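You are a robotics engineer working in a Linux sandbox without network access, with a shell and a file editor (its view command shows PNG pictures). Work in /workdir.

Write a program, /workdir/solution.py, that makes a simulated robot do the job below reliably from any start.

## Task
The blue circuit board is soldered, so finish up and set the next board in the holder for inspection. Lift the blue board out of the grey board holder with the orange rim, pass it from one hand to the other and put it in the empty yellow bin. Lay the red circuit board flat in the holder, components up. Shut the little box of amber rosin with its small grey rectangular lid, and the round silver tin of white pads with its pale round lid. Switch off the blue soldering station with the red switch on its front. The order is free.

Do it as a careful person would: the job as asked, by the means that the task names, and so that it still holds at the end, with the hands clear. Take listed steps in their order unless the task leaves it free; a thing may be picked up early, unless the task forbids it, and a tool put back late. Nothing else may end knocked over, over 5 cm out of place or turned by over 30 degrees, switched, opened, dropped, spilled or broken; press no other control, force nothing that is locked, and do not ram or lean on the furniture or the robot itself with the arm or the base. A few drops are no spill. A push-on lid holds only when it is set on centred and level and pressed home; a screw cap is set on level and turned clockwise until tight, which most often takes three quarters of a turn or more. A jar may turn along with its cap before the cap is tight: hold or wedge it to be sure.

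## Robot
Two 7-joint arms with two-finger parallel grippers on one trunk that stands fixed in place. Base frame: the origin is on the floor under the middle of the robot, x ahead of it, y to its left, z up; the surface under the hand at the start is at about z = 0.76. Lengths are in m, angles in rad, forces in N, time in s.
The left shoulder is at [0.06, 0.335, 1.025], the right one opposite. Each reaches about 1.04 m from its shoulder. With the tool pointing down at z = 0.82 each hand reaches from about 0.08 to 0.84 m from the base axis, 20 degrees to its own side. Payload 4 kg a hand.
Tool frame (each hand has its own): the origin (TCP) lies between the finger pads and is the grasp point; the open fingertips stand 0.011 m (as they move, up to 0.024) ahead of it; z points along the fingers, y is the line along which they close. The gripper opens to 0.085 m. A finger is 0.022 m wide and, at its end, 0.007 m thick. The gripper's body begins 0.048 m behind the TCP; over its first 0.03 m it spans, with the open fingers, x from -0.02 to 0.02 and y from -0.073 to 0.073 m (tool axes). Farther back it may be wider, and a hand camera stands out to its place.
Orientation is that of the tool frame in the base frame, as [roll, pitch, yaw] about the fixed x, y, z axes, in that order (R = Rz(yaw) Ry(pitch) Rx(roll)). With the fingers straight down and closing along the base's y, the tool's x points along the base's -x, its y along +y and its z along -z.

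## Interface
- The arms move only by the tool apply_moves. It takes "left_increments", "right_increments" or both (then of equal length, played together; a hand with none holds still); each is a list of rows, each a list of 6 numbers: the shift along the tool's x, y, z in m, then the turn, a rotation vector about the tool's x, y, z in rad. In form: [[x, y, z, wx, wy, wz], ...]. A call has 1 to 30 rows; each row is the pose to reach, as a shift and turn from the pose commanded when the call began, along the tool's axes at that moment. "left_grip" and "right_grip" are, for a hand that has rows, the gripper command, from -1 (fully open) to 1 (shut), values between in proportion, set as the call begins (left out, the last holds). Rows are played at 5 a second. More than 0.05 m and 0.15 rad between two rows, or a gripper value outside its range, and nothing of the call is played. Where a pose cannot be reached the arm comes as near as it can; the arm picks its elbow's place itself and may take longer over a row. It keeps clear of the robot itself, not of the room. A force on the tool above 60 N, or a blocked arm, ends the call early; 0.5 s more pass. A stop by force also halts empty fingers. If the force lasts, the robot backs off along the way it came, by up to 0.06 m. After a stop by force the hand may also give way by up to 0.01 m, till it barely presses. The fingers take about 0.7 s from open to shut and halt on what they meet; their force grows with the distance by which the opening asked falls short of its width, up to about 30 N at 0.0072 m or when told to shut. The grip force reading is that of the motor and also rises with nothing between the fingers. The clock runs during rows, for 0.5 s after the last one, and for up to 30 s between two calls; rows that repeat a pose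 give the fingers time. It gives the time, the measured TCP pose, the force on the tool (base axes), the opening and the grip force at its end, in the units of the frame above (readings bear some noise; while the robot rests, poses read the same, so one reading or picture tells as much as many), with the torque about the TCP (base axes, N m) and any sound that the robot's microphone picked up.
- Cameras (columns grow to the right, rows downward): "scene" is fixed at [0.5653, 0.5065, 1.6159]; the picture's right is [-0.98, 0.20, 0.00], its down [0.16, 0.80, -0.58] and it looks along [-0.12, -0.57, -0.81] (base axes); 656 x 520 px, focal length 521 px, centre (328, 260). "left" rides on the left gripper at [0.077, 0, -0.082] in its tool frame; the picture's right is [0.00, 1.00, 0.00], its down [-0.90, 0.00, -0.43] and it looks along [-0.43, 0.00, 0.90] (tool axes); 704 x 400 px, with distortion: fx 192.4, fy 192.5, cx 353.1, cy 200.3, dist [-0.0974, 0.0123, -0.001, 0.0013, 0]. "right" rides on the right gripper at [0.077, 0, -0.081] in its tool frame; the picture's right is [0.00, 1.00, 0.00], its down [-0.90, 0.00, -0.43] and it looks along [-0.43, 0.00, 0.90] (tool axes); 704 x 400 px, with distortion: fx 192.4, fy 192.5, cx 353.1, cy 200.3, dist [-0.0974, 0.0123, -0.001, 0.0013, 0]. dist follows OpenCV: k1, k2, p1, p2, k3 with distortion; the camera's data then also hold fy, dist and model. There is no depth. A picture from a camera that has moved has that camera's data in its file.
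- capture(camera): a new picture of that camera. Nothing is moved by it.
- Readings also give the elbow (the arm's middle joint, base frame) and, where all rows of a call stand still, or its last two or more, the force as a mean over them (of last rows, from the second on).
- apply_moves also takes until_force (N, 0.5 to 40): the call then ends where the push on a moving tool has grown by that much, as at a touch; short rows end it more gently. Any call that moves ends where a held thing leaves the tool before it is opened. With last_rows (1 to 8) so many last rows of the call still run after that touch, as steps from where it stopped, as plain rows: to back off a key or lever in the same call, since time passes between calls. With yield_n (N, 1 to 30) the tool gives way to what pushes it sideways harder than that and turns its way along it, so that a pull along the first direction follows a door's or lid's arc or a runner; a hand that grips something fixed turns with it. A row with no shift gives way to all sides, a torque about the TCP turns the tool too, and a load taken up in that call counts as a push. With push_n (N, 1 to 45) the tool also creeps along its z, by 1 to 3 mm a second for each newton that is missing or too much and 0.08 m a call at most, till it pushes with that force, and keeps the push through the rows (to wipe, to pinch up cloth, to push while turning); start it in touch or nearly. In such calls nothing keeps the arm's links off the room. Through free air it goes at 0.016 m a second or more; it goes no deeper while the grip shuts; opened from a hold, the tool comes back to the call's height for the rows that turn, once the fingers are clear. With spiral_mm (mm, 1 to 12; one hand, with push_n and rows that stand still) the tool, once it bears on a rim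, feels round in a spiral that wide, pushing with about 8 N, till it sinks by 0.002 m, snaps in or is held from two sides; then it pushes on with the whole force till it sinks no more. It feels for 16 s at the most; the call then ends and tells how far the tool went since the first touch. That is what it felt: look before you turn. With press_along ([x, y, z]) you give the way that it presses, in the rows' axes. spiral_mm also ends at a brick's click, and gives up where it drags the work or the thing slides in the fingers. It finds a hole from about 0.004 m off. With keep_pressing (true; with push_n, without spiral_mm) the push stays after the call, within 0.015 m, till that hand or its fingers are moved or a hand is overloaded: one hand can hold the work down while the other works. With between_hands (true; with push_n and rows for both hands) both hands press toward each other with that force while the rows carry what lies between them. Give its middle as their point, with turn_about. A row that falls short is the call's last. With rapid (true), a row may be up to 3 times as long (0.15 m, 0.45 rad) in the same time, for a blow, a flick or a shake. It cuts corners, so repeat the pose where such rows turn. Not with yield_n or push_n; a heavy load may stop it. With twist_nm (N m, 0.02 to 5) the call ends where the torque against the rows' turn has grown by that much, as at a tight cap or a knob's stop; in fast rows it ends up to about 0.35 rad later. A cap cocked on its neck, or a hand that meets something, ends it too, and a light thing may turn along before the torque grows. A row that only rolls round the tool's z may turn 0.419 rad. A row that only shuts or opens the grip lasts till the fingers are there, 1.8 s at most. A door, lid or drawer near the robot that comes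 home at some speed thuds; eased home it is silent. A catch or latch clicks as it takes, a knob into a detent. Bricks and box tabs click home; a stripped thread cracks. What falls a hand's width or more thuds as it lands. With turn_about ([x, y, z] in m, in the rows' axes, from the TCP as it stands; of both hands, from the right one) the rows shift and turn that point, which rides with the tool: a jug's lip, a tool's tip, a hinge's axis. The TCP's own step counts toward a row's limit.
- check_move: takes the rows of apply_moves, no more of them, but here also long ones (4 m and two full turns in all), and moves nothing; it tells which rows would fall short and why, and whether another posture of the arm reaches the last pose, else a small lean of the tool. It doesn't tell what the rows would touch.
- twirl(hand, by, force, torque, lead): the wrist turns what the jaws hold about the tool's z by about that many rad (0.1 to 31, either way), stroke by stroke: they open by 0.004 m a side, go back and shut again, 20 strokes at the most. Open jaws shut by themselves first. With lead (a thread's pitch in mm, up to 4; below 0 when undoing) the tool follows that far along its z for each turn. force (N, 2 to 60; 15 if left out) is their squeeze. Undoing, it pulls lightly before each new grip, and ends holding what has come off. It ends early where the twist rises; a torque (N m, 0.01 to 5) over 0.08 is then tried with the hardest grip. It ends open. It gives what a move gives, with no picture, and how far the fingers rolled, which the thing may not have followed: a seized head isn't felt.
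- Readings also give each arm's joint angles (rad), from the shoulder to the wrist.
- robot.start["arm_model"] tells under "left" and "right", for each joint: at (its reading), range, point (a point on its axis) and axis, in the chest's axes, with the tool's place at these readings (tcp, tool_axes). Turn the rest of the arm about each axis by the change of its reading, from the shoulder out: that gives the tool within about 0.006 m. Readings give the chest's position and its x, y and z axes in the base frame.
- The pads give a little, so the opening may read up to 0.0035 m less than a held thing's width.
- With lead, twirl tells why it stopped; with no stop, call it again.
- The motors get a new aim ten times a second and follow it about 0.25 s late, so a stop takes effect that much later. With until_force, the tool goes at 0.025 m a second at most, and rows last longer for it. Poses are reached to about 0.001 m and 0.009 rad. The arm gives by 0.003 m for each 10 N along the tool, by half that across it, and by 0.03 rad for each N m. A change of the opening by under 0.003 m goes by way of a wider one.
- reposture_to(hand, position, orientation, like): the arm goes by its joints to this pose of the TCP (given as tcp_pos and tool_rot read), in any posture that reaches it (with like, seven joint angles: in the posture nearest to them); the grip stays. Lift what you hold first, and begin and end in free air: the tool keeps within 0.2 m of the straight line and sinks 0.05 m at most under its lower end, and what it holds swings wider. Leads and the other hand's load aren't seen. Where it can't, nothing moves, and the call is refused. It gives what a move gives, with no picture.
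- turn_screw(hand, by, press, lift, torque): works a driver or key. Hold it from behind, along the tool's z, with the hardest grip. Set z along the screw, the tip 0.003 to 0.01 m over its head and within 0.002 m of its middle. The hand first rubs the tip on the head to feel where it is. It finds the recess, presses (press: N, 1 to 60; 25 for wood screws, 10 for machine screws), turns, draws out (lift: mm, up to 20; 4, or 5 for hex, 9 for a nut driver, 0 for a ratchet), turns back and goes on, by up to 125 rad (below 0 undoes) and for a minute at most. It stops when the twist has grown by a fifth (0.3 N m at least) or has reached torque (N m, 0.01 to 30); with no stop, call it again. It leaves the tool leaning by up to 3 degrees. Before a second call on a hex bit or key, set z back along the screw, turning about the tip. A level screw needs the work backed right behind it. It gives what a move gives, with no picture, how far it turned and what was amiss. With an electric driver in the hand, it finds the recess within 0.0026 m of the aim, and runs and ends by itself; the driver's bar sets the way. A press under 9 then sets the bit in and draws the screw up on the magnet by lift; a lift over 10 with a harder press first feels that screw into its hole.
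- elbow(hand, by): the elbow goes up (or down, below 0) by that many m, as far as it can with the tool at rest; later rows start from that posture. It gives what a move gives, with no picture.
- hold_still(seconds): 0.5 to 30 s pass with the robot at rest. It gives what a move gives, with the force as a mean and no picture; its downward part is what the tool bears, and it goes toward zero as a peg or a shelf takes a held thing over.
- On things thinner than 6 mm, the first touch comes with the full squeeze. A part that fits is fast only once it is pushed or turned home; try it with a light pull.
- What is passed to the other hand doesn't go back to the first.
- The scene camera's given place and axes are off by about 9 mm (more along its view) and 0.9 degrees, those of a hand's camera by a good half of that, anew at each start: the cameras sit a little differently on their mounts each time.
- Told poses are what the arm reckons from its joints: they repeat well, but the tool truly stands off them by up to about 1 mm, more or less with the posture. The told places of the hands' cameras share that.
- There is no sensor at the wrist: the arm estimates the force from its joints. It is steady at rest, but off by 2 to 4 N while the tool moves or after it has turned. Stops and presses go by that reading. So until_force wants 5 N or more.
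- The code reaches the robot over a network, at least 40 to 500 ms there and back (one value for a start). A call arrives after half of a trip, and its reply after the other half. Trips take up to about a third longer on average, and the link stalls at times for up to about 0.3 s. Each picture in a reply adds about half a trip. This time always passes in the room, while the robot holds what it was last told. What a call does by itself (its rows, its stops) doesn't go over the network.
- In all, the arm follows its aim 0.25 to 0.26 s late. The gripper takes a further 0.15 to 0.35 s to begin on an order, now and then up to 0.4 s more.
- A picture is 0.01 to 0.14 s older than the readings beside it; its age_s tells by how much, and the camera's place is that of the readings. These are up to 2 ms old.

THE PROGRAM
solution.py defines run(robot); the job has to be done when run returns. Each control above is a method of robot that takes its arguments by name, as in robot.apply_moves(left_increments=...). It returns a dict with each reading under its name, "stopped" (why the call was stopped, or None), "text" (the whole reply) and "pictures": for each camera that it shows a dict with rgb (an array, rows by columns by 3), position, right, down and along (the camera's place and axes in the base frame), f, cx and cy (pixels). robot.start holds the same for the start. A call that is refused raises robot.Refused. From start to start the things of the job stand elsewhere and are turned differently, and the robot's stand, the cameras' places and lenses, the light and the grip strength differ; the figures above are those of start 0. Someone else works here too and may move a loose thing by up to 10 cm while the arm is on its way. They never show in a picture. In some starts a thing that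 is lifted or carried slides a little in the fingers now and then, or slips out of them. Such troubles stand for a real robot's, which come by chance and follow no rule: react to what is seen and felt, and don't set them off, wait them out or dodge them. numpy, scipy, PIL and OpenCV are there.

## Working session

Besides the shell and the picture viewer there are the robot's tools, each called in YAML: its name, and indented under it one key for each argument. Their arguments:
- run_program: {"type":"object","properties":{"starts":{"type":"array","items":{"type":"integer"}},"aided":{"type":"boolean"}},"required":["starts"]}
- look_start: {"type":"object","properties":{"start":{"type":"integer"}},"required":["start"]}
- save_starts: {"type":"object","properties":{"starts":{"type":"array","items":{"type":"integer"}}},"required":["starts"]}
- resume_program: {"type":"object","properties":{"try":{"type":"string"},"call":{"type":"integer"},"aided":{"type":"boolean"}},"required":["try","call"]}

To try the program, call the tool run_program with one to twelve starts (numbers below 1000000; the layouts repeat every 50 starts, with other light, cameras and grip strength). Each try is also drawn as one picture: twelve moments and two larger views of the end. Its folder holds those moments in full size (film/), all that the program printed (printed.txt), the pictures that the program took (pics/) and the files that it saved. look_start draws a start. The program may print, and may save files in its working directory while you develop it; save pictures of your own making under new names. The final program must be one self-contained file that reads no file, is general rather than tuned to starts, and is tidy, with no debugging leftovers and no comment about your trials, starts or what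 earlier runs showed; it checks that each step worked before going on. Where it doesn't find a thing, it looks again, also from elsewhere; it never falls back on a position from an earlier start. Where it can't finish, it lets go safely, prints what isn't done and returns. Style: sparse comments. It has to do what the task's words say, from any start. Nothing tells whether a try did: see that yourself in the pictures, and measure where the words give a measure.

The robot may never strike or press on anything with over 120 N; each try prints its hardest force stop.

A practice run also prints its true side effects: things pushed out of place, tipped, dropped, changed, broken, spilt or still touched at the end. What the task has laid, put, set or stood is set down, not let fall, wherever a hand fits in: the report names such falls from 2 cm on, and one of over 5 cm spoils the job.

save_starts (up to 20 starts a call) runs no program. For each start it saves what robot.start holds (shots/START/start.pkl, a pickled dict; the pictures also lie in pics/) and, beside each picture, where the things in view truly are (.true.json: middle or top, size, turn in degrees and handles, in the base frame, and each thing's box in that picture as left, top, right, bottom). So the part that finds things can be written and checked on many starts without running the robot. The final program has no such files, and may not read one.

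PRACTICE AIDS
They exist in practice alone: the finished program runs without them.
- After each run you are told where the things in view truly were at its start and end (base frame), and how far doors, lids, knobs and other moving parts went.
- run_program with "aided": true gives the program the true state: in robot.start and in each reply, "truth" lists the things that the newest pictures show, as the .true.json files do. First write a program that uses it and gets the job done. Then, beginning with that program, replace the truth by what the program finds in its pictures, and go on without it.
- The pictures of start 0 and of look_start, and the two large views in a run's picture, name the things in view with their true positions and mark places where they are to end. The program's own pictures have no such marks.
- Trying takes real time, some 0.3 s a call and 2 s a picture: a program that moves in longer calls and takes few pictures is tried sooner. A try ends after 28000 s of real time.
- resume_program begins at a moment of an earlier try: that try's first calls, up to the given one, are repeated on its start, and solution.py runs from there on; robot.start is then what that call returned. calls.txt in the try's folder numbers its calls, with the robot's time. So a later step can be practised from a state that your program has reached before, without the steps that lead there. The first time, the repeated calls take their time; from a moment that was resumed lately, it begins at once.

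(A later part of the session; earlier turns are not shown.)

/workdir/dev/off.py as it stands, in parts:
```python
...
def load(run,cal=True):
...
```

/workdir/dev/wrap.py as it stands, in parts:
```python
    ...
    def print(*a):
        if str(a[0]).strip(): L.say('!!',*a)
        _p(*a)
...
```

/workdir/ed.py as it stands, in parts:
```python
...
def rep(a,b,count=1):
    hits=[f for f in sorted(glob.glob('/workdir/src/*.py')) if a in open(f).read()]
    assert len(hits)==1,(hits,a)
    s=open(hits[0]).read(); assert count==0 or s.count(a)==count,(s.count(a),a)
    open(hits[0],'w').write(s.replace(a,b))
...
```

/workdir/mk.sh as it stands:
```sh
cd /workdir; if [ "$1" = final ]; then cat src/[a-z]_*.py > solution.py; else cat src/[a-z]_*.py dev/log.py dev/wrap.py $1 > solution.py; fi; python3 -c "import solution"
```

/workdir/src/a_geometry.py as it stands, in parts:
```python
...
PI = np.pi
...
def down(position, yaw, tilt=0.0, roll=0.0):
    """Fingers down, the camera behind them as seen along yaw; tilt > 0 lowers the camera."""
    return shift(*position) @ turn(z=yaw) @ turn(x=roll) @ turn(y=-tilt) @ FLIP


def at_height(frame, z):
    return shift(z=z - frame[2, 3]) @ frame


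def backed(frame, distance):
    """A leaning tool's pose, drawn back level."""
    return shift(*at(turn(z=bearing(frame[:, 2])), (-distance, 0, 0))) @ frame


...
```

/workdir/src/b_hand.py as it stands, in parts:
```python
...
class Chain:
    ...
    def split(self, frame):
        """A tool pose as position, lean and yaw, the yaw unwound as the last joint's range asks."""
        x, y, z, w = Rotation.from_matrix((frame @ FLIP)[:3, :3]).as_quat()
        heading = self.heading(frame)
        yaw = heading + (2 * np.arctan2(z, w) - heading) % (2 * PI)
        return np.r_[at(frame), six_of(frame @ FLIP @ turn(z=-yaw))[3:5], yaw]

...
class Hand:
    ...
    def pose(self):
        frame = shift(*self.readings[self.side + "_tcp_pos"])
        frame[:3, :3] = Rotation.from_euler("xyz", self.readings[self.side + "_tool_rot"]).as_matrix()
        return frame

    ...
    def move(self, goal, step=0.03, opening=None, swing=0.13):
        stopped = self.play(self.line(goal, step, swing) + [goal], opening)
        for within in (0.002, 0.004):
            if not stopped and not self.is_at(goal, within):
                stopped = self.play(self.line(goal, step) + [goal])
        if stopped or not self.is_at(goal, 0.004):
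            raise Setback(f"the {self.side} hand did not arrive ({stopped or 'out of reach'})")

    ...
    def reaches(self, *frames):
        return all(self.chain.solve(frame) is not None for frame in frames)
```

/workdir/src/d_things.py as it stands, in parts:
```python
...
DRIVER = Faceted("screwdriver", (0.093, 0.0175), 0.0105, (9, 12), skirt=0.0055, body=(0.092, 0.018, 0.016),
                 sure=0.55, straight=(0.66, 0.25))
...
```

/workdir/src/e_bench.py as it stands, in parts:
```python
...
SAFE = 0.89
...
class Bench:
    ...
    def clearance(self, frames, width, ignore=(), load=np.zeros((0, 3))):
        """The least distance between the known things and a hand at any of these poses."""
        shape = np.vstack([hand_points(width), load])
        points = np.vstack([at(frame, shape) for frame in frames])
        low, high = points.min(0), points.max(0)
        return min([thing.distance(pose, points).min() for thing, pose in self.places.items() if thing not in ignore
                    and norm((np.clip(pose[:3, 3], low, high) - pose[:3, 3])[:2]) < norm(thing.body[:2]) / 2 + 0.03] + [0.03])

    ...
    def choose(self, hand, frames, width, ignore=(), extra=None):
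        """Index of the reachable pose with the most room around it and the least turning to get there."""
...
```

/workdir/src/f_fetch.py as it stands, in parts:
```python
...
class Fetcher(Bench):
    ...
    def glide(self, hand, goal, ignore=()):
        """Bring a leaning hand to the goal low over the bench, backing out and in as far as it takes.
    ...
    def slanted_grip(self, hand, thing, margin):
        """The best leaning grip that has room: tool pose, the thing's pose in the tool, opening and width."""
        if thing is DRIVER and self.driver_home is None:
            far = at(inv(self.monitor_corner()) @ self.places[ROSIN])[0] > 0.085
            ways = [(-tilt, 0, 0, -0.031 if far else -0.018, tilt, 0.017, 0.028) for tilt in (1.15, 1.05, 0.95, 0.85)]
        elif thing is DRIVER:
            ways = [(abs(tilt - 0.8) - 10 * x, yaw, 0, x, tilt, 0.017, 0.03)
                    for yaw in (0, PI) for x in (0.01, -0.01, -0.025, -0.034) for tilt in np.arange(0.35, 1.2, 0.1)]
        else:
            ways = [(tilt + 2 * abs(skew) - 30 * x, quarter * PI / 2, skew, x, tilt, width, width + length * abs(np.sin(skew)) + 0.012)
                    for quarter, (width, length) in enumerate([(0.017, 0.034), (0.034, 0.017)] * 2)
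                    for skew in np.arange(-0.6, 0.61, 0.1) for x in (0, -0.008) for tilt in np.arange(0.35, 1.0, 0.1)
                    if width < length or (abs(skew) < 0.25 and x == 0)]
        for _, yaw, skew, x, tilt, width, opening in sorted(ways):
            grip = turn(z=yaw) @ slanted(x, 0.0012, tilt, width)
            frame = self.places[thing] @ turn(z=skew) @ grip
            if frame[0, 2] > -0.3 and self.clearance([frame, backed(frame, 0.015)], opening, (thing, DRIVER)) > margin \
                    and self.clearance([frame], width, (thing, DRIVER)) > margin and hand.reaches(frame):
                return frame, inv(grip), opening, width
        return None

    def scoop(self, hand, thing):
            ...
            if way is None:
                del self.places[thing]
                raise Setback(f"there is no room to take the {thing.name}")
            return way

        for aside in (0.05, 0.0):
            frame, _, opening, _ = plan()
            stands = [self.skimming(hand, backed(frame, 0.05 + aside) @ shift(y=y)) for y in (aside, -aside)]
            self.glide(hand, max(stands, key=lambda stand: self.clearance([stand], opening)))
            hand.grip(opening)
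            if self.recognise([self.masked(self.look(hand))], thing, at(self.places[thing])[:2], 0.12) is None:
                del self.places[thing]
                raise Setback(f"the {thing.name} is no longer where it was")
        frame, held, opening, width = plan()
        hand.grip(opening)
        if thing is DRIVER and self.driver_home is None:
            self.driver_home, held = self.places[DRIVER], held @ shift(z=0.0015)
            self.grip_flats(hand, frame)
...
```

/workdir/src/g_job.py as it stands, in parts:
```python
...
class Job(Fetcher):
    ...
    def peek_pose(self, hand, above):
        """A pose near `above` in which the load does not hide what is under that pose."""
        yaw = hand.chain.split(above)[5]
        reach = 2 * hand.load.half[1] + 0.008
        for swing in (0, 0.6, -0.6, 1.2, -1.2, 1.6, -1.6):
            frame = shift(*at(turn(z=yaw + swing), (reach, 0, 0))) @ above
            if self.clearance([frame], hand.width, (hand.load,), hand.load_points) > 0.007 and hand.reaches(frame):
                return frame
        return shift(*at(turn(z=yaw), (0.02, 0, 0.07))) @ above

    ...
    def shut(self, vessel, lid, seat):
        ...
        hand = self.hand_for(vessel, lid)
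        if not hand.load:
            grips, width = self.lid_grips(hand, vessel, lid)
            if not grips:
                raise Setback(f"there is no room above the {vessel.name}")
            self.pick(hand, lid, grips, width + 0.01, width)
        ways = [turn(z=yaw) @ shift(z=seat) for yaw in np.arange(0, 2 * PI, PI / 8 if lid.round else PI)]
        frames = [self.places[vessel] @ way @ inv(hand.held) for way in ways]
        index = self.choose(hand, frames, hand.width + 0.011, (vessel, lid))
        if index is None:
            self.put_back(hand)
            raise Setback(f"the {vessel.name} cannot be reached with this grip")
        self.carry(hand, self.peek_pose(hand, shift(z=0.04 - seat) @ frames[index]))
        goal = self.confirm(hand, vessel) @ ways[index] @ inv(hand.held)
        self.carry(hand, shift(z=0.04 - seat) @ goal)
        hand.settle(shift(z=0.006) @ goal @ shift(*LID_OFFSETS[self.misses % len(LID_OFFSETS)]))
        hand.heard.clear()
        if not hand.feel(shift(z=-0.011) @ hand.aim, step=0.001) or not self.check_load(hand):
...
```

```bash
cd /workdir && cat ed.py && cp -r src /tmp/src_bak8 && cat > /tmp/e1.py <<'EOF'
exec(open('/workdir/ed.py').read())
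rep("for within in (0.002, 0.004):", "for within in (0.002, 0.004, 0.004):")
rep("""                    and self.clearance([frame], width, (thing, DRIVER)) > margin and hand.reaches(frame):
""", """                    and self.clearance([frame], width, (thing, DRIVER)) > margin \\
                    and hand.reaches(frame, at_height(backed(frame, 0.13), SAFE)):
""")
rep("""            self.glide(hand, max(stands, key=lambda stand: self.clearance([stand], opening)))
""", """            self.glide(hand, max(stands, key=lambda stand: (hand.reaches(at_height(backed(stand, 0.03), SAFE)),
                                                            self.clearance([stand], opening))))
""")
rep('''        """A pose near `above` in which the load does not hide what is under that pose."""
        yaw = hand.chain.split(above)[5]
        reach = 2 * hand.load.half[1] + 0.008
''', '''        """A pose near `above`, still well over the bench, in which the load does not hide what is under that pose."""
        yaw = hand.chain.split(above)[5]
        reach = 2 * hand.load.half[1] + 0.008
        front = min(pose[0, 3] for pose in self.places.values())
''')
rep("""            if self.clearance([frame], hand.width, (hand.load,), hand.load_points) > 0.007 and hand.reaches(frame):
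                return frame
""", """            room = self.clearance([frame], hand.width, (hand.load,), hand.load_points)
            if frame[0, 3] > front and room > 0.007 and hand.reaches(frame):
                return frame
""")
rep("""        index = self.choose(hand, frames, hand.width + 0.011, (vessel, lid))
""", """        toward_edge = [lid.round * max(0.0, 0.3 + frame[0, 0]) for frame in frames]
        index = self.choose(hand, frames, hand.width + 0.011, (vessel, lid), toward_edge)
""")
EOF
python3 /tmp/e1.py && sh mk.sh && python3 - <<'EOF'
exec(open('/workdir/dev/off.py').read())
print(down((0,0,0),0)[0,0], down((0,0,0),PI)[0,0])
EOF
timeout 560 python3 dev/t9.py .08 .1 | cut -c1-130
```

```text
import glob
def rep(a,b,count=1):
    hits=[f for f in sorted(glob.glob('/workdir/src/*.py')) if a in open(f).read()]
    assert len(hits)==1,(hits,a)
    s=open(hits[0]).read(); assert count==0 or s.count(a)==count,(s.count(a),a)
    open(hits[0],'w').write(s.replace(a,b))
def fn(name,new):
    """replace the def (method or function) called name"""
    import re
    for f in sorted(glob.glob('/workdir/src/*.py')):
        L=open(f).read().split('\n')
        for i,l in enumerate(L):
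            m=re.match(r'( *)def '+name+r'\(',l)
            if m:
                ind=len(m[1]); j=i+1
                while j<len(L) and (not L[j].strip() or len(L[j])-len(L[j].lstrip())>ind): j+=1
                while not L[j-1].strip(): j-=1
                L[i:j]=new.strip('\n').split('\n') if new else []
                if not new: del L[i]
                open(f,'w').write('\n'.join(L)); return
    raise KeyError(name)
-1.0 1.0
5 [ 0.073 -0.065] None | driver True 0.3s
    yaw -37 over 28 slant 0.15 -> [ 0.055 -0.089] tip [ 0.083 -0.098] None 6.8s
    yaw -6 over 28 slant 0.15 -> [ 0.06  -0.044] tip [ 0.086 -0.057] None 6.0s
    yaw -37 over 28 slant 0.15 -> [ 0.032 -0.08 ] tip [ 0.061 -0.089] None 8.2s
    yaw 3 over 23 slant 0.15 -> [ 0.029 -0.02 ] tip [ 0.053 -0.029] None 5.4s
    yaw -37 over 28 slant 0.22 -> [-0.007 -0.068] tip [ 0.021 -0.077] head -36 tilt 0.85 open 32 w 17 6.1s
12 [ 0.065 -0.059] None | driver True 0.3s
    yaw -49 over 28 slant 0.15 -> [ 0.042 -0.079] tip [ 0.068 -0.093] None 6.3s
    yaw 0 over 28 slant 0.15 -> [ 0.042 -0.034] tip [ 0.07  -0.044] None 5.4s
    yaw -49 over 28 slant 0.15 -> [-0.003 -0.073] tip [ 0.023 -0.088] head -30 tilt 0.85 open 42 w 17 6.4s
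38 [ 0.071 -0.023] None | driver True 0.8s
    yaw -34 over 28 slant 0.15 -> [ 0.037 -0.073] tip [ 0.066 -0.08 ] None 7.3s
    yaw 3 over 28 slant 0.15 -> [ 0.035 -0.028] tip [ 0.063 -0.037] None 5.4s
    yaw -37 over 28 slant 0.22 -> [-0.002 -0.076] tip [ 0.027 -0.085] head -25 tilt 0.85 open 39 w 17 6.6s
30 [ 0.105 -0.116] None | driver True 2.3s
    yaw 9 over 23 slant 0.15 -> [ 0.096 -0.057] tip [ 0.121 -0.063] None 6.2s
    yaw -34 over 28 slant 0.15 -> [ 0.071 -0.094] tip [ 0.1   -0.101] None 7.9s
    yaw 17 over 28 slant 0.22 -> [ 0.053 -0.036] tip [ 0.083 -0.038] None 5.3s
    yaw -37 over 28 slant 0.15 -> [ 0.026 -0.072] tip [ 0.054 -0.081] None 6.6s
    yaw 32 over 28 slant 0.22 -> [-0.005 -0.021] tip [ 0.024 -0.015] head 21 tilt 0.95 open 32 w 17 5.5s
9 [ 0.107 -0.173] None | driver True 1.9s
    yaw -11 over 10 slant 0.19 -> [ 0.113 -0.144] tip [ 0.121 -0.155] None 8.4s
    yaw 0 over 23 slant 0.15 -> [ 0.113 -0.084] tip [ 0.136 -0.094] None 6.6s
    yaw 3 over 23 slant 0.15 -> [ 0.111 -0.054] tip [ 0.135 -0.062] None 6.7s
    yaw -43 over 28 slant 0.15 -> [ 0.071 -0.098] tip [ 0.098 -0.109] None 6.3s
    yaw 17 over 28 slant 0.22 -> [ 0.053 -0.04 ] tip [ 0.083 -0.041] None 5.5s
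    yaw -49 over 28 slant 0.15 -> [ 0.019 -0.07 ] tip [ 0.045 -0.084] None 7.0s
    yaw 32 over 28 slant 0.22 -> [-0.012 -0.019] tip [ 0.017 -0.013] head 27 tilt 0.85 open 29 w 17 5.1s
21 [ 0.101 -0.183] None | driver True 0.6s
    yaw -14 over 10 slant 0.19 -> [ 0.112 -0.139] tip [ 0.119 -0.151] None 6.7s
    yaw 3 over 23 slant 0.15 -> [ 0.109 -0.079] tip [ 0.132 -0.088] None 5.5s
    yaw -46 over 23 slant 0.11 -> [ 0.077 -0.11 ] tip [ 0.1  -0.12] None 6.2s
    yaw 11 over 28 slant 0.22 -> [ 0.065 -0.052] tip [ 0.094 -0.056] None 5.6s
    yaw -49 over 28 slant 0.15 -> [ 0.031 -0.081] tip [ 0.057 -0.096] None 6.5s
    yaw 26 over 28 slant 0.22 -> [ 0.005 -0.027] tip [ 0.034 -0.024] head 15 tilt 0.95 open 32 w 17 4.7s
```

```bash
cd /workdir && cat src/c_camera.py src/d_things.py; cat mk.sh
```

```text
# ---------------------------------------------------------------- cameras

class View:
    """One picture of a hand's camera."""

    def __init__(self, hand, picture):
        self.hand, self.tool, self.width = hand, hand.pose, hand.width
        self.told = shift(*picture["position"])
        self.told[:3, :3] = Rotation.from_matrix(np.array([picture[k] for k in ("right", "down", "along")]).T).as_matrix()
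        self.lens = np.array([[picture["f"], 0, picture["cx"]], [0, picture["fy"], picture["cy"]], [0, 0, 1]])
        self.distortion = np.array(picture["dist"], float)
        rgb = np.asarray(picture["rgb"], np.float32)
        cast = np.median((rgb / (rgb.mean(2, keepdims=True) + 1e-3))[:240:4, ::4], (0, 1))
        self.rgb = rgb / np.clip(cast, 0.8, 1.2)
        self.take_mount()

    def take_mount(self):
        self.frame = self.told @ nudge(self.hand.mount)
        self.open = np.zeros(self.rgb.shape[:2], np.float32)
        self.open[3:int(self.project(at(self.tool, (0.02, 0, -0.048)))[1]), 3:-3] = 1
        for side in (-1, 1):
            levels = finger_points(self.width, side)
            for pair in zip(levels, levels[1:]):
                self.hide(at(self.tool, np.vstack(pair)))

    def hide(self, points):
        hull = cv2.convexHull(np.round(self.project(points)).astype(np.int32))
        cv2.fillConvexPoly(self.open, hull, 0)
        cv2.polylines(self.open, [hull], True, 0, 5)

    def project(self, points):
        x, y, z = np.moveaxis(at(inv(self.frame), points), -1, 0)
        z = np.maximum(z, np.hypot(x, y) / 3.2 + 1e-9)
        x, y = x / z, y / z
        k1, k2, p1, p2, k3 = self.distortion
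        r = x * x + y * y
        gain = 1 + r * (k1 + r * (k2 + r * k3))
        bent = np.stack([x * gain + 2 * p1 * x * y + p2 * (r + 2 * x * x),
                         y * gain + 2 * p2 * x * y + p1 * (r + 2 * y * y)], -1)
        return bent * np.diag(self.lens)[:2] + self.lens[:2, 2]

    def detail(self, points):
        sight = points - at(self.frame)
        return (abs(sight[..., 2]) + 0.01) / norm(sight, axis=-1) ** 3

    def rays(self, pixels):
        """Unit rays in the camera's frame."""
        flat = cv2.undistortPointsIter(np.array(pixels, float).reshape(-1, 1, 2), self.lens, self.distortion,
                                       None, None, (3, 60, 1e-9)).reshape(-1, 2)
        rays = np.c_[flat, np.ones(len(flat))]
        return rays / norm(rays, axis=1, keepdims=True)


def sample(image, pixels):
    return cv2.remap(image, pixels.astype(np.float32), None, cv2.INTER_LINEAR)


def grid(plane, half, cell):
    x, y = (np.arange(-round(h / cell), round(h / cell) + 1) * cell for h in np.broadcast_to(half, 2))
    return at(plane, np.stack(np.broadcast_arrays(x[:, None], y, 0.0), -1))


def fuse(views, points, feature):
    """A feature of the colours at these points, as a mean in which near and square-on views count most."""
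    total = weights = 0
    for view in views:
        pixels = view.project(points)
        weight = sample(view.open, pixels) * view.detail(points) ** 1.5
        total, weights = total + feature(sample(view.rgb, pixels)) * weight, weights + weight
    return (total / np.where(weights > 0, weights, np.nan)).astype(np.float32)


def calibrate(views):
    """How the camera truly sits on its mount, from bench features seen in several views."""
    sift, features, pairs = cv2.SIFT_create(contrastThreshold=0.02), [], []
    for view in views:
        eye = view.frame
        cell = (eye[2, 3] - TABLE) / 250
        points = grid(shift(*at(eye, (0, 0, 200 * cell))[:2], TABLE + 0.005), 350 * cell, cell)
        pixels = view.project(points)
        top = np.clip(sample(view.rgb.mean(2), pixels), 0, 255).astype(np.uint8)
        keys, codes = sift.detectAndCompute(top, sample(cv2.erode(view.open, np.ones((25, 25))), pixels).astype(np.uint8))
        if len(keys) > 10:
            places = points[0, 0] + np.array([(key.pt[1] - 0.25, key.pt[0] - 0.25, 0) for key in keys]) * cell
            features.append((view.told, places, view.rays(view.project(places)), codes))
    for index, (eye, places, rays, codes) in enumerate(features):
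        for eye2, places2, rays2, codes2 in features[:index]:
            same = np.array([(a.queryIdx, a.trainIdx) for a, b in cv2.BFMatcher().knnMatch(codes, codes2, k=2)
                             if a.distance < 0.7 * b.distance and norm(places[a.queryIdx] - places2[a.trainIdx]) < 0.03])
            if len(same) > 5 and norm(at(eye) - at(eye2)) > 0.03:
                pairs.append((eye, rays[same[:, 0]], eye2, rays2[same[:, 1]]))

    def misses(mount):
        out = [mount[:3] * 60, mount[3:] * 30]
        for eye, rays, eye2, rays2 in pairs:
            eye, eye2 = eye @ nudge(mount), eye2 @ nudge(mount)
            a, b, base = rays @ eye[:3, :3].T, rays2 @ eye2[:3, :3].T, at(eye2) - at(eye)
            out.append(200 * np.cross(a, b) @ base / np.hypot(norm(np.cross(base, a), axis=1), norm(np.cross(base, b), axis=1)))
        return np.concatenate(out)

    rough = least_squares(misses, np.zeros(6), loss="soft_l1", x_scale=0.01)
    fine = least_squares(misses, rough.x, loss="cauchy", f_scale=0.3, x_scale=0.01)
    if (abs(fine.fun) < 0.6).sum() < 100:
        raise Setback("the camera's mount could not be measured")
    return fine.x


# ---------------------------------------------------------------- things

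class Thing:
    """A rectangle or disc of one colour, `top` above the thing's underside.

    hue is (degrees, spread), or None for what is merely paler than the bench. Where the sides
    have that colour too, it reaches down to the height `skirt`. The thing counts as seen when
    the share `sure` of its outline matches; of each side, the middle share `straight` is used.
    """

    def __init__(self, name, size, top, hue=None, skirt=None, body=None, sure=0.8, straight=(0.8, 0.8)):
        self.name, self.top, self.hue, self.sure, self.straight = name, top, hue, sure, straight
        self.round = np.isscalar(size)
        self.half = np.broadcast_to(size, 2) / 2
        self.skirt = top if skirt is None else skirt
        self.body = np.array(body or (*2 * self.half, top))
        self.hull = self.outline(32)[0] * 1.1

    def outline(self, count):
        """Points on the edge and their outward normals."""
        if self.round:
            angles = np.arange(count) * 2 * PI / count
            normals = np.c_[np.cos(angles), np.sin(angles), np.zeros(count)]
            return normals * self.half[0], normals
        along = np.tile(np.linspace(-1, 1, count // 4), 4)[:, None] * (*self.straight, 0)
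        normals = np.repeat([(1.0, 0, 0), (0, 1, 0), (-1, 0, 0), (0, -1, 0)], count // 4, axis=0)
        return (normals + along * normals[:, [1, 0, 2]]) * (*self.half, 0), normals

    def strength(self, rgb):
        if self.hue is None:
            return rgb.min(-1)
        hue, saturation, value = cv2.split(cv2.cvtColor(rgb, cv2.COLOR_RGB2HSV))
        off = abs((hue - self.hue[0] + 180) % 360 - 180)
        return np.clip(2.5 - 2 * off / self.hue[1], 0, 1) * saturation * value

    def strength_in_glare(self, rgb):
        return self.strength(rgb) + (0 if self.hue is None else np.maximum(rgb.min(-1) - 140, 0))

    def likeness(self, rgb):
        if self.hue is None:
            return 2.5 * np.log(self.strength(rgb) + 8)
        return np.clip((self.strength(rgb) / (rgb.max(-1) + 15) - 0.12) / 0.25, 0, 1)

    def distance(self, pose, points):
        local = at(inv(pose @ shift(z=self.body[2] / 2)), points)
        beyond = abs(local) - self.body / 2
        if self.round:
            beyond = np.stack([(norm(local[..., :2] / self.body[:2], axis=-1) - 0.5) * self.body[0], beyond[..., 2]], -1)
        return norm(np.maximum(beyond, 0), axis=-1) + np.minimum(beyond.max(-1), 0)


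class Binned(Thing):
    """A thing that may lie on the bin's yellow, which would eat into its own colour at the edge."""

    def strength_in_glare(self, rgb):
        return super().strength_in_glare(rgb) - BIN.strength(rgb)


class Faceted(Thing):
    """A thing with faces in deep shade: its edge is where the colour ends, however dark."""

    def strength_in_glare(self, rgb):
        return 100 * self.strength(rgb) / (rgb.max(-1) + 30)


BLUE = Binned("blue board", (0.076, 0.046), 0.0016, (212, 22), sure=0.6)
RED = Thing("red board", (0.0693, 0.0525), 0.0016, (358, 18), sure=0.55)
HOLDER = Thing("board holder", (0.0922, 0.0617), 0.020, (40, 26), skirt=0.017, body=(0.11, 0.08, 0.026), sure=0.65)
BIN = Thing("yellow bin", (0.18, 0.125), 0.06, (49, 13), skirt=0.0, sure=0.7)
TIN = Thing("tin", 0.0591, 0.022, body=(0.063, 0.063, 0.026), sure=0.6)
TIN_LID = Thing("tin lid", 0.0625, 0.003, sure=0.7)
ROSIN = Thing("rosin box", (0.031, 0.0139), 0.0125, (28, 18), body=(0.034, 0.017, 0.013))
ROSIN_LID = Thing("rosin lid", (0.0337, 0.0168), 0.004)
STATION = Thing("soldering station", (0.135, 0.112), 0.09, (208, 22), skirt=0.002, body=(0.17, 0.115, 0.095), sure=0.5)
SWITCH = Thing("red switch", (0.021, 0.0125), 0.004, (0, 20), sure=0.6)
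MONITOR = Thing("monitor", (0.024, 0.452), 0.28)
FOOT = Thing("monitor's foot", 0.162, 0.0105, body=(0.162, 0.214, 0.0105))
NECK = Thing("monitor's neck", (0.026, 0.06), 0.19)
ASHTRAY = Thing("ashtray", 0.083, 0.094, sure=0.5)
CARTON = Thing("carton", (0.062, 0.048), 0.018, sure=0.6)
DRIVER = Faceted("screwdriver", (0.093, 0.0175), 0.0105, (9, 12), skirt=0.0055, body=(0.092, 0.018, 0.016),
                 sure=0.55, straight=(0.66, 0.25))
DRIVER_TIP = (0.102, 0.0, 0.008)
DRIVER.hull = np.array([(x, radius * np.sin(a), 0.008 + radius * np.cos(a)) for x in np.linspace(-0.042, 0.102, 16)
                        for radius in [0.008 if x < 0.05 else 0.002] for a in np.arange(4) * PI / 2])

CARRIED = (BLUE, RED, TIN_LID, ROSIN_LID, ROSIN, DRIVER)
BED = 0.014
BIN_FLOOR = 0.004


def scan(views, thing, plane, half, count=5):
    """The likeliest poses of the thing on a plane, by how well its outline shows."""
    cell = max(0.0015, thing.half[0] / 20)
    picture = fuse(views, grid(plane @ shift(z=thing.top), half + thing.half[0] * 1.5, cell), thing.likeness)
    picture = cv2.GaussianBlur(picture, (0, 0), 0.7)
    points, normals = thing.outline(24)
    pad = int(norm(thing.half) / cell) + 3
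    padded = np.pad(picture, pad, mode="edge")

    def seen_at(offsets):
        return [padded[i:i + picture.shape[0], j:j + picture.shape[1]]
                for i, j in np.round(offsets[:, :2] / cell).astype(int) + pad]

    best, yaws = np.full(picture.shape, -9.0), np.zeros(picture.shape)
    for yaw in [0.0] if thing.round else np.arange(0, PI, 1.75 * cell / thing.half[0]):
        inner, outer = (seen_at(at(turn(z=yaw), points + side * 1.5 * cell * normals)) for side in (-1, 1))
        steps = [cv2.patchNaNs(np.minimum(a - b, 1 + 0.05 * (a - b)), 0.15) for a, b in zip(inner, outer)]
        sides = np.array([sum(steps[k:k + 3]) / 3 for k in range(0, 24, 3)])
        score = 0.7 * sides.mean(0) + 0.3 * sides.min(0)
        yaws[score > best] = yaw
        best = np.maximum(best, score)
    peaks = np.argwhere((best == ndimage.maximum_filter(best, 11)) & (best > 0.2))
    peaks = sorted(peaks, key=lambda peak: -best[tuple(peak)])[:count]
    return [plane @ shift(*(peak - np.array(picture.shape) // 2) * cell) @ turn(z=yaws[tuple(peak)]) for peak in peaks]


def find_edges(view, thing, pose, span):
    """Outline points in view, where their edge lies in the picture, its normal, and whether there is one."""
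    points, normals = thing.outline(64)
    facing = ((at(inv(pose) @ view.frame) - points) * normals).sum(1) > 0
    points[:, 2] = np.where(facing, thing.skirt, thing.top)
    pixels = view.project(at(pose, points))
    along = view.project(at(pose, points + 1e-4 * np.cross((0, 0, 1), normals))) - pixels
    along /= norm(along, axis=1, keepdims=True) + 1e-12
    outward = along[:, ::-1] * (-1, 1)
    offsets = np.arange(-span - 2, span + 2.1, 0.25)
    line = pixels[:, None] + offsets[:, None] * outward[:, None]
    profile = thing.strength_in_glare(sum(sample(view.rgb, line + k * along[:, None]) for k in (-1, 0, 1)) / 3)
    fall = profile[:, :-8] - profile[:, 8:]
    level = profile[:, :-8] + profile[:, 8:] if thing.hue is None else profile.max(1, keepdims=True)
    contrast = (fall / (level + 25))[:, 4:-4]
    window = contrast.argmax(1)[:, None] + np.arange(9)
    weights = np.take_along_axis(np.maximum(fall, 1e-3), window, 1) ** 2
    found = (weights * offsets[window + 4]).sum(1) / weights.sum(1)
    shown = sample(view.open, pixels[None])[0] > 0.99
    return points[shown], (pixels + found[:, None] * outward)[shown], outward[shown], contrast.max(1)[shown] > 0.05


LYING = (0.02, 0.02, 0.0003, 0.001, 0.001, 0.5)
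ASKEW = (0.02, 0.02, 0.004, 0.1, 0.1, 0.5)
VIEW_ERRORS = np.array(list(itertools.product((-1.2, -0.6, 0, 0.6, 1.2), repeat=2)))  # pixels by which a whole view may be off


def fit(views, thing, guess, slack=LYING, held=False):
    """Refine a pose on the thing's edges. Returns it with the share of the outline that matches.

    A held thing's pose is in the tool frame. slack tells how far each of its six ways may give.
    """
    carriers = [view.tool if held else np.eye(4) for view in views]
    change = np.zeros(6)

    def misses(six):
        return [((view.project(at(carrier @ guess @ nudge(six), points)) - pixels) * normals).sum(1)[real]
                for view, carrier, (points, pixels, normals, real) in zip(views, carriers, edges)]

    def cost(six):
        return np.r_[np.arctan(np.concatenate(misses(six)) * 2 / span) * span / 2, six / slack]

    for span in (max(3, 70 * thing.half[0]), 2.5, 1.5):
        edges = [find_edges(view, thing, carrier @ guess @ nudge(change), span) for view, carrier in zip(views, carriers)]
        change = least_squares(cost, change, x_scale=0.01, max_nfev=12).x
    matching = shown = 0
    for miss, (_, _, normals, real) in zip(misses(change), edges):
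        counts = (abs(miss + VIEW_ERRORS @ normals[real].T) < max(0.9, 25 * thing.half[0])).sum(1)
        matching += (counts - 0.1 * len(real) * VIEW_ERRORS.any(1)).max()
        shown += len(real)
    return guess @ nudge(change), matching / max(shown, 32)


def lid_in_fingers(view, lid, held):
    """A held lid's pose as this camera sees it: midway between the fingers, and where its ends show best.

    In the hand's shade the lid may be paler or darker than what lies behind it.
    """
    shade = np.log(view.rgb + 8)
    fingers = grid(view.tool @ shift(0.011, 0, tip(view.width) - 0.012) @ turn(y=PI / 2), (0.01, view.width / 2 + 0.013), 0.00025)
    edges = abs(ndimage.gaussian_filter1d(sample(shade, view.project(fingers)).mean((0, 2)), 2, order=1)) ** 0.5
    mirrored = np.convolve(edges - edges.mean(), edges - edges.mean())[len(edges) - 25:len(edges) + 24]
    held = shift(y=(mirrored.argmax() - 24) * 0.000125 - held[1, 3]) @ held
    points, normals = lid.outline(64)
    near, far = (side * normals @ held[0, :3] > 0.7 for side in (1, -1))
    ends = [[points[end] + (0, 0, z) + gap * normals[end] for gap in (-0.0007, 0.0007)]
            for end, z in ((far, lid.top), (near, lid.top), (near, 0))]

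    def contrast(x):
        pairs = [sample(shade, view.project(at(view.tool @ shift(x) @ held, end))) for end in ends]
        steps = [norm(np.median(inner - outer, axis=0)) for inner, outer in pairs]
        return np.log1p(np.array(steps) / 0.06) @ (2, 1, 1) - 60 * abs(x)
    return shift(max(np.arange(-40, 41) * 0.00025, key=contrast)) @ held


def best_views(views, pose):
    """The views that show the pose best. They are all one hand's, as the two arms never quite agree."""
    def worth(view):
        return view.detail(at(pose)) * sample(view.open, view.project(at(pose))[None, None])[0, 0]
    ranked = sorted(views, key=worth)
    return max(([view for view in ranked if view.hand.side == side][-3:] for side in ("left", "right")),
               key=lambda some: (sum(map(worth, some)), len(some)))


def search(views, thing, plane, half, slack=LYING):
    """The best pose of the thing within `half` of the plane's origin, with its matching share."""
    fits = [fit(best_views(views, guess), thing, guess, slack) for guess in scan(views, thing, plane, np.array(half))]
    ranked = [(share - 0.06 * rank, rank) for rank, (_, share) in enumerate(fits)]
    return fits[max(ranked)[1]] if fits else (None, 0.0)


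def capacitor(board):
    return np.array([0.009 - board.half[0], board.half[1] - 0.008, 0.0])


def right_way_round(views, thing, pose):
    """An outline leaves a half turn open: a board's pale socket or the screwdriver's shaft settles it."""
    def paleness(spot, half):
        return fuse(best_views(views, pose), grid(spot, half, 0.001), lambda rgb: np.log(rgb[..., 1] + 8))

    def mark(frame):
        if thing is not DRIVER:
            return np.nanmean(paleness(frame @ shift(*thing.half - 0.009, 0.005), 0.002))
        across = np.median(np.nan_to_num(paleness(frame @ shift(0.068, 0, 0.008), (0.018, 0.01)), nan=4.0), axis=0)
        return (across[4:-4] - np.maximum(across[:-8], across[8:])).max()
    return max((pose, pose @ turn(z=PI)), key=mark)


def find_monitor(views):
    """The monitor's pose from the lower edge of its lit screen, or None. Its y runs to the left end."""
    screen_height, border, best = TABLE + 0.08, 0.02, np.zeros((0, 3))
    for view in views:
        lit = cv2.morphologyEx((view.rgb.min(2) > 150).astype(np.uint8), cv2.MORPH_OPEN, np.ones((5, 5)))
        _, labels, stats, _ = cv2.connectedComponentsWithStats(lit)
        for label in np.flatnonzero(stats[:, cv2.CC_STAT_AREA] > 9000)[1:]:
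            edge = cv2.findContours((labels == label).astype(np.uint8), cv2.RETR_EXTERNAL, cv2.CHAIN_APPROX_NONE)[0][0]
            rays = view.rays(edge) @ view.frame[:3, :3].T
            rays = rays[rays[:, 2] < -0.15]
            points = at(view.frame) + rays * (screen_height - view.frame[2, 3]) / rays[:, 2:]
            for a, b in zip(points[::10], points[40::10]):
                across = np.cross(b - a, (0, 0, 1)) / (norm(b - a) + 1e-9)
                behind = (points - a) @ across * np.sign(across[0])
                if abs(across[0]) > 0.8 and (behind < -0.01).mean() < 0.05 and (abs(behind) < 0.003).sum() > len(best):
                    best = points[abs(behind) < 0.003]
    if len(best) < 80:
        return None
    yaw = -np.arctan(np.polyfit(best[:, 1], best[:, 0], 1)[0])
    line = shift(*best.mean(0)) @ turn(z=yaw)
    strip = fuse(views, grid(line @ shift(0, 0.25, 0.008), (0, 0.25), 0.001), lambda rgb: rgb.min(-1))[0]
    left_end = np.argmax(strip < strip[0] / 2) * 0.001 + border
    return line @ shift(MONITOR.half[0] - 0.0035, left_end - MONITOR.half[1], -0.03)


cd /workdir; if [ "$1" = final ]; then cat src/[a-z]_*.py > solution.py; else cat src/[a-z]_*.py dev/log.py dev/wrap.py $1 > solution.py; fi; python3 -c "import solution"
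```

```bash
cd /workdir && sh mk.sh final && (python3 -m pyflakes solution.py 2>&1 | head); awk 'length>120 {print FILENAME": "FNR": "length}' src/*.py; python3 - <<'EOF'
import re,collections
s=open('/workdir/solution.py').read()
names=collections.Counter(re.findall(r'[A-Za-z_][A-Za-z_0-9]*',s))
for m in re.finditer(r'^\s*(?:def|class) (\w+)|^([A-Z_]+) *=',s,re.M):
    n=m[1] or m[2]
    if names[n]<2: print('unused',n)
EOF
```

```text
python3.13: No module named pyflakes
src/b_hand.py: 17: 126
src/b_hand.py: 166: 123
src/b_hand.py: 192: 122
src/c_camera.py: 9: 122
src/c_camera.py: 82: 122
src/c_camera.py: 89: 121
src/c_camera.py: 98: 128
src/d_things.py: 48: 121
src/d_things.py: 142: 127
src/d_things.py: 161: 122
src/d_things.py: 177: 130
src/e_bench.py: 64: 126
src/e_bench.py: 142: 127
src/e_bench.py: 268: 132
src/f_fetch.py: 95: 135
src/f_fetch.py: 215: 121
src/f_fetch.py: 244: 128
src/f_fetch.py: 271: 136
src/g_job.py: 35: 124
src/g_job.py: 41: 124
src/g_job.py: 69: 123
src/g_job.py: 71: 134
src/g_job.py: 75: 126
src/g_job.py: 219: 124
unused tilt_of
unused run
```

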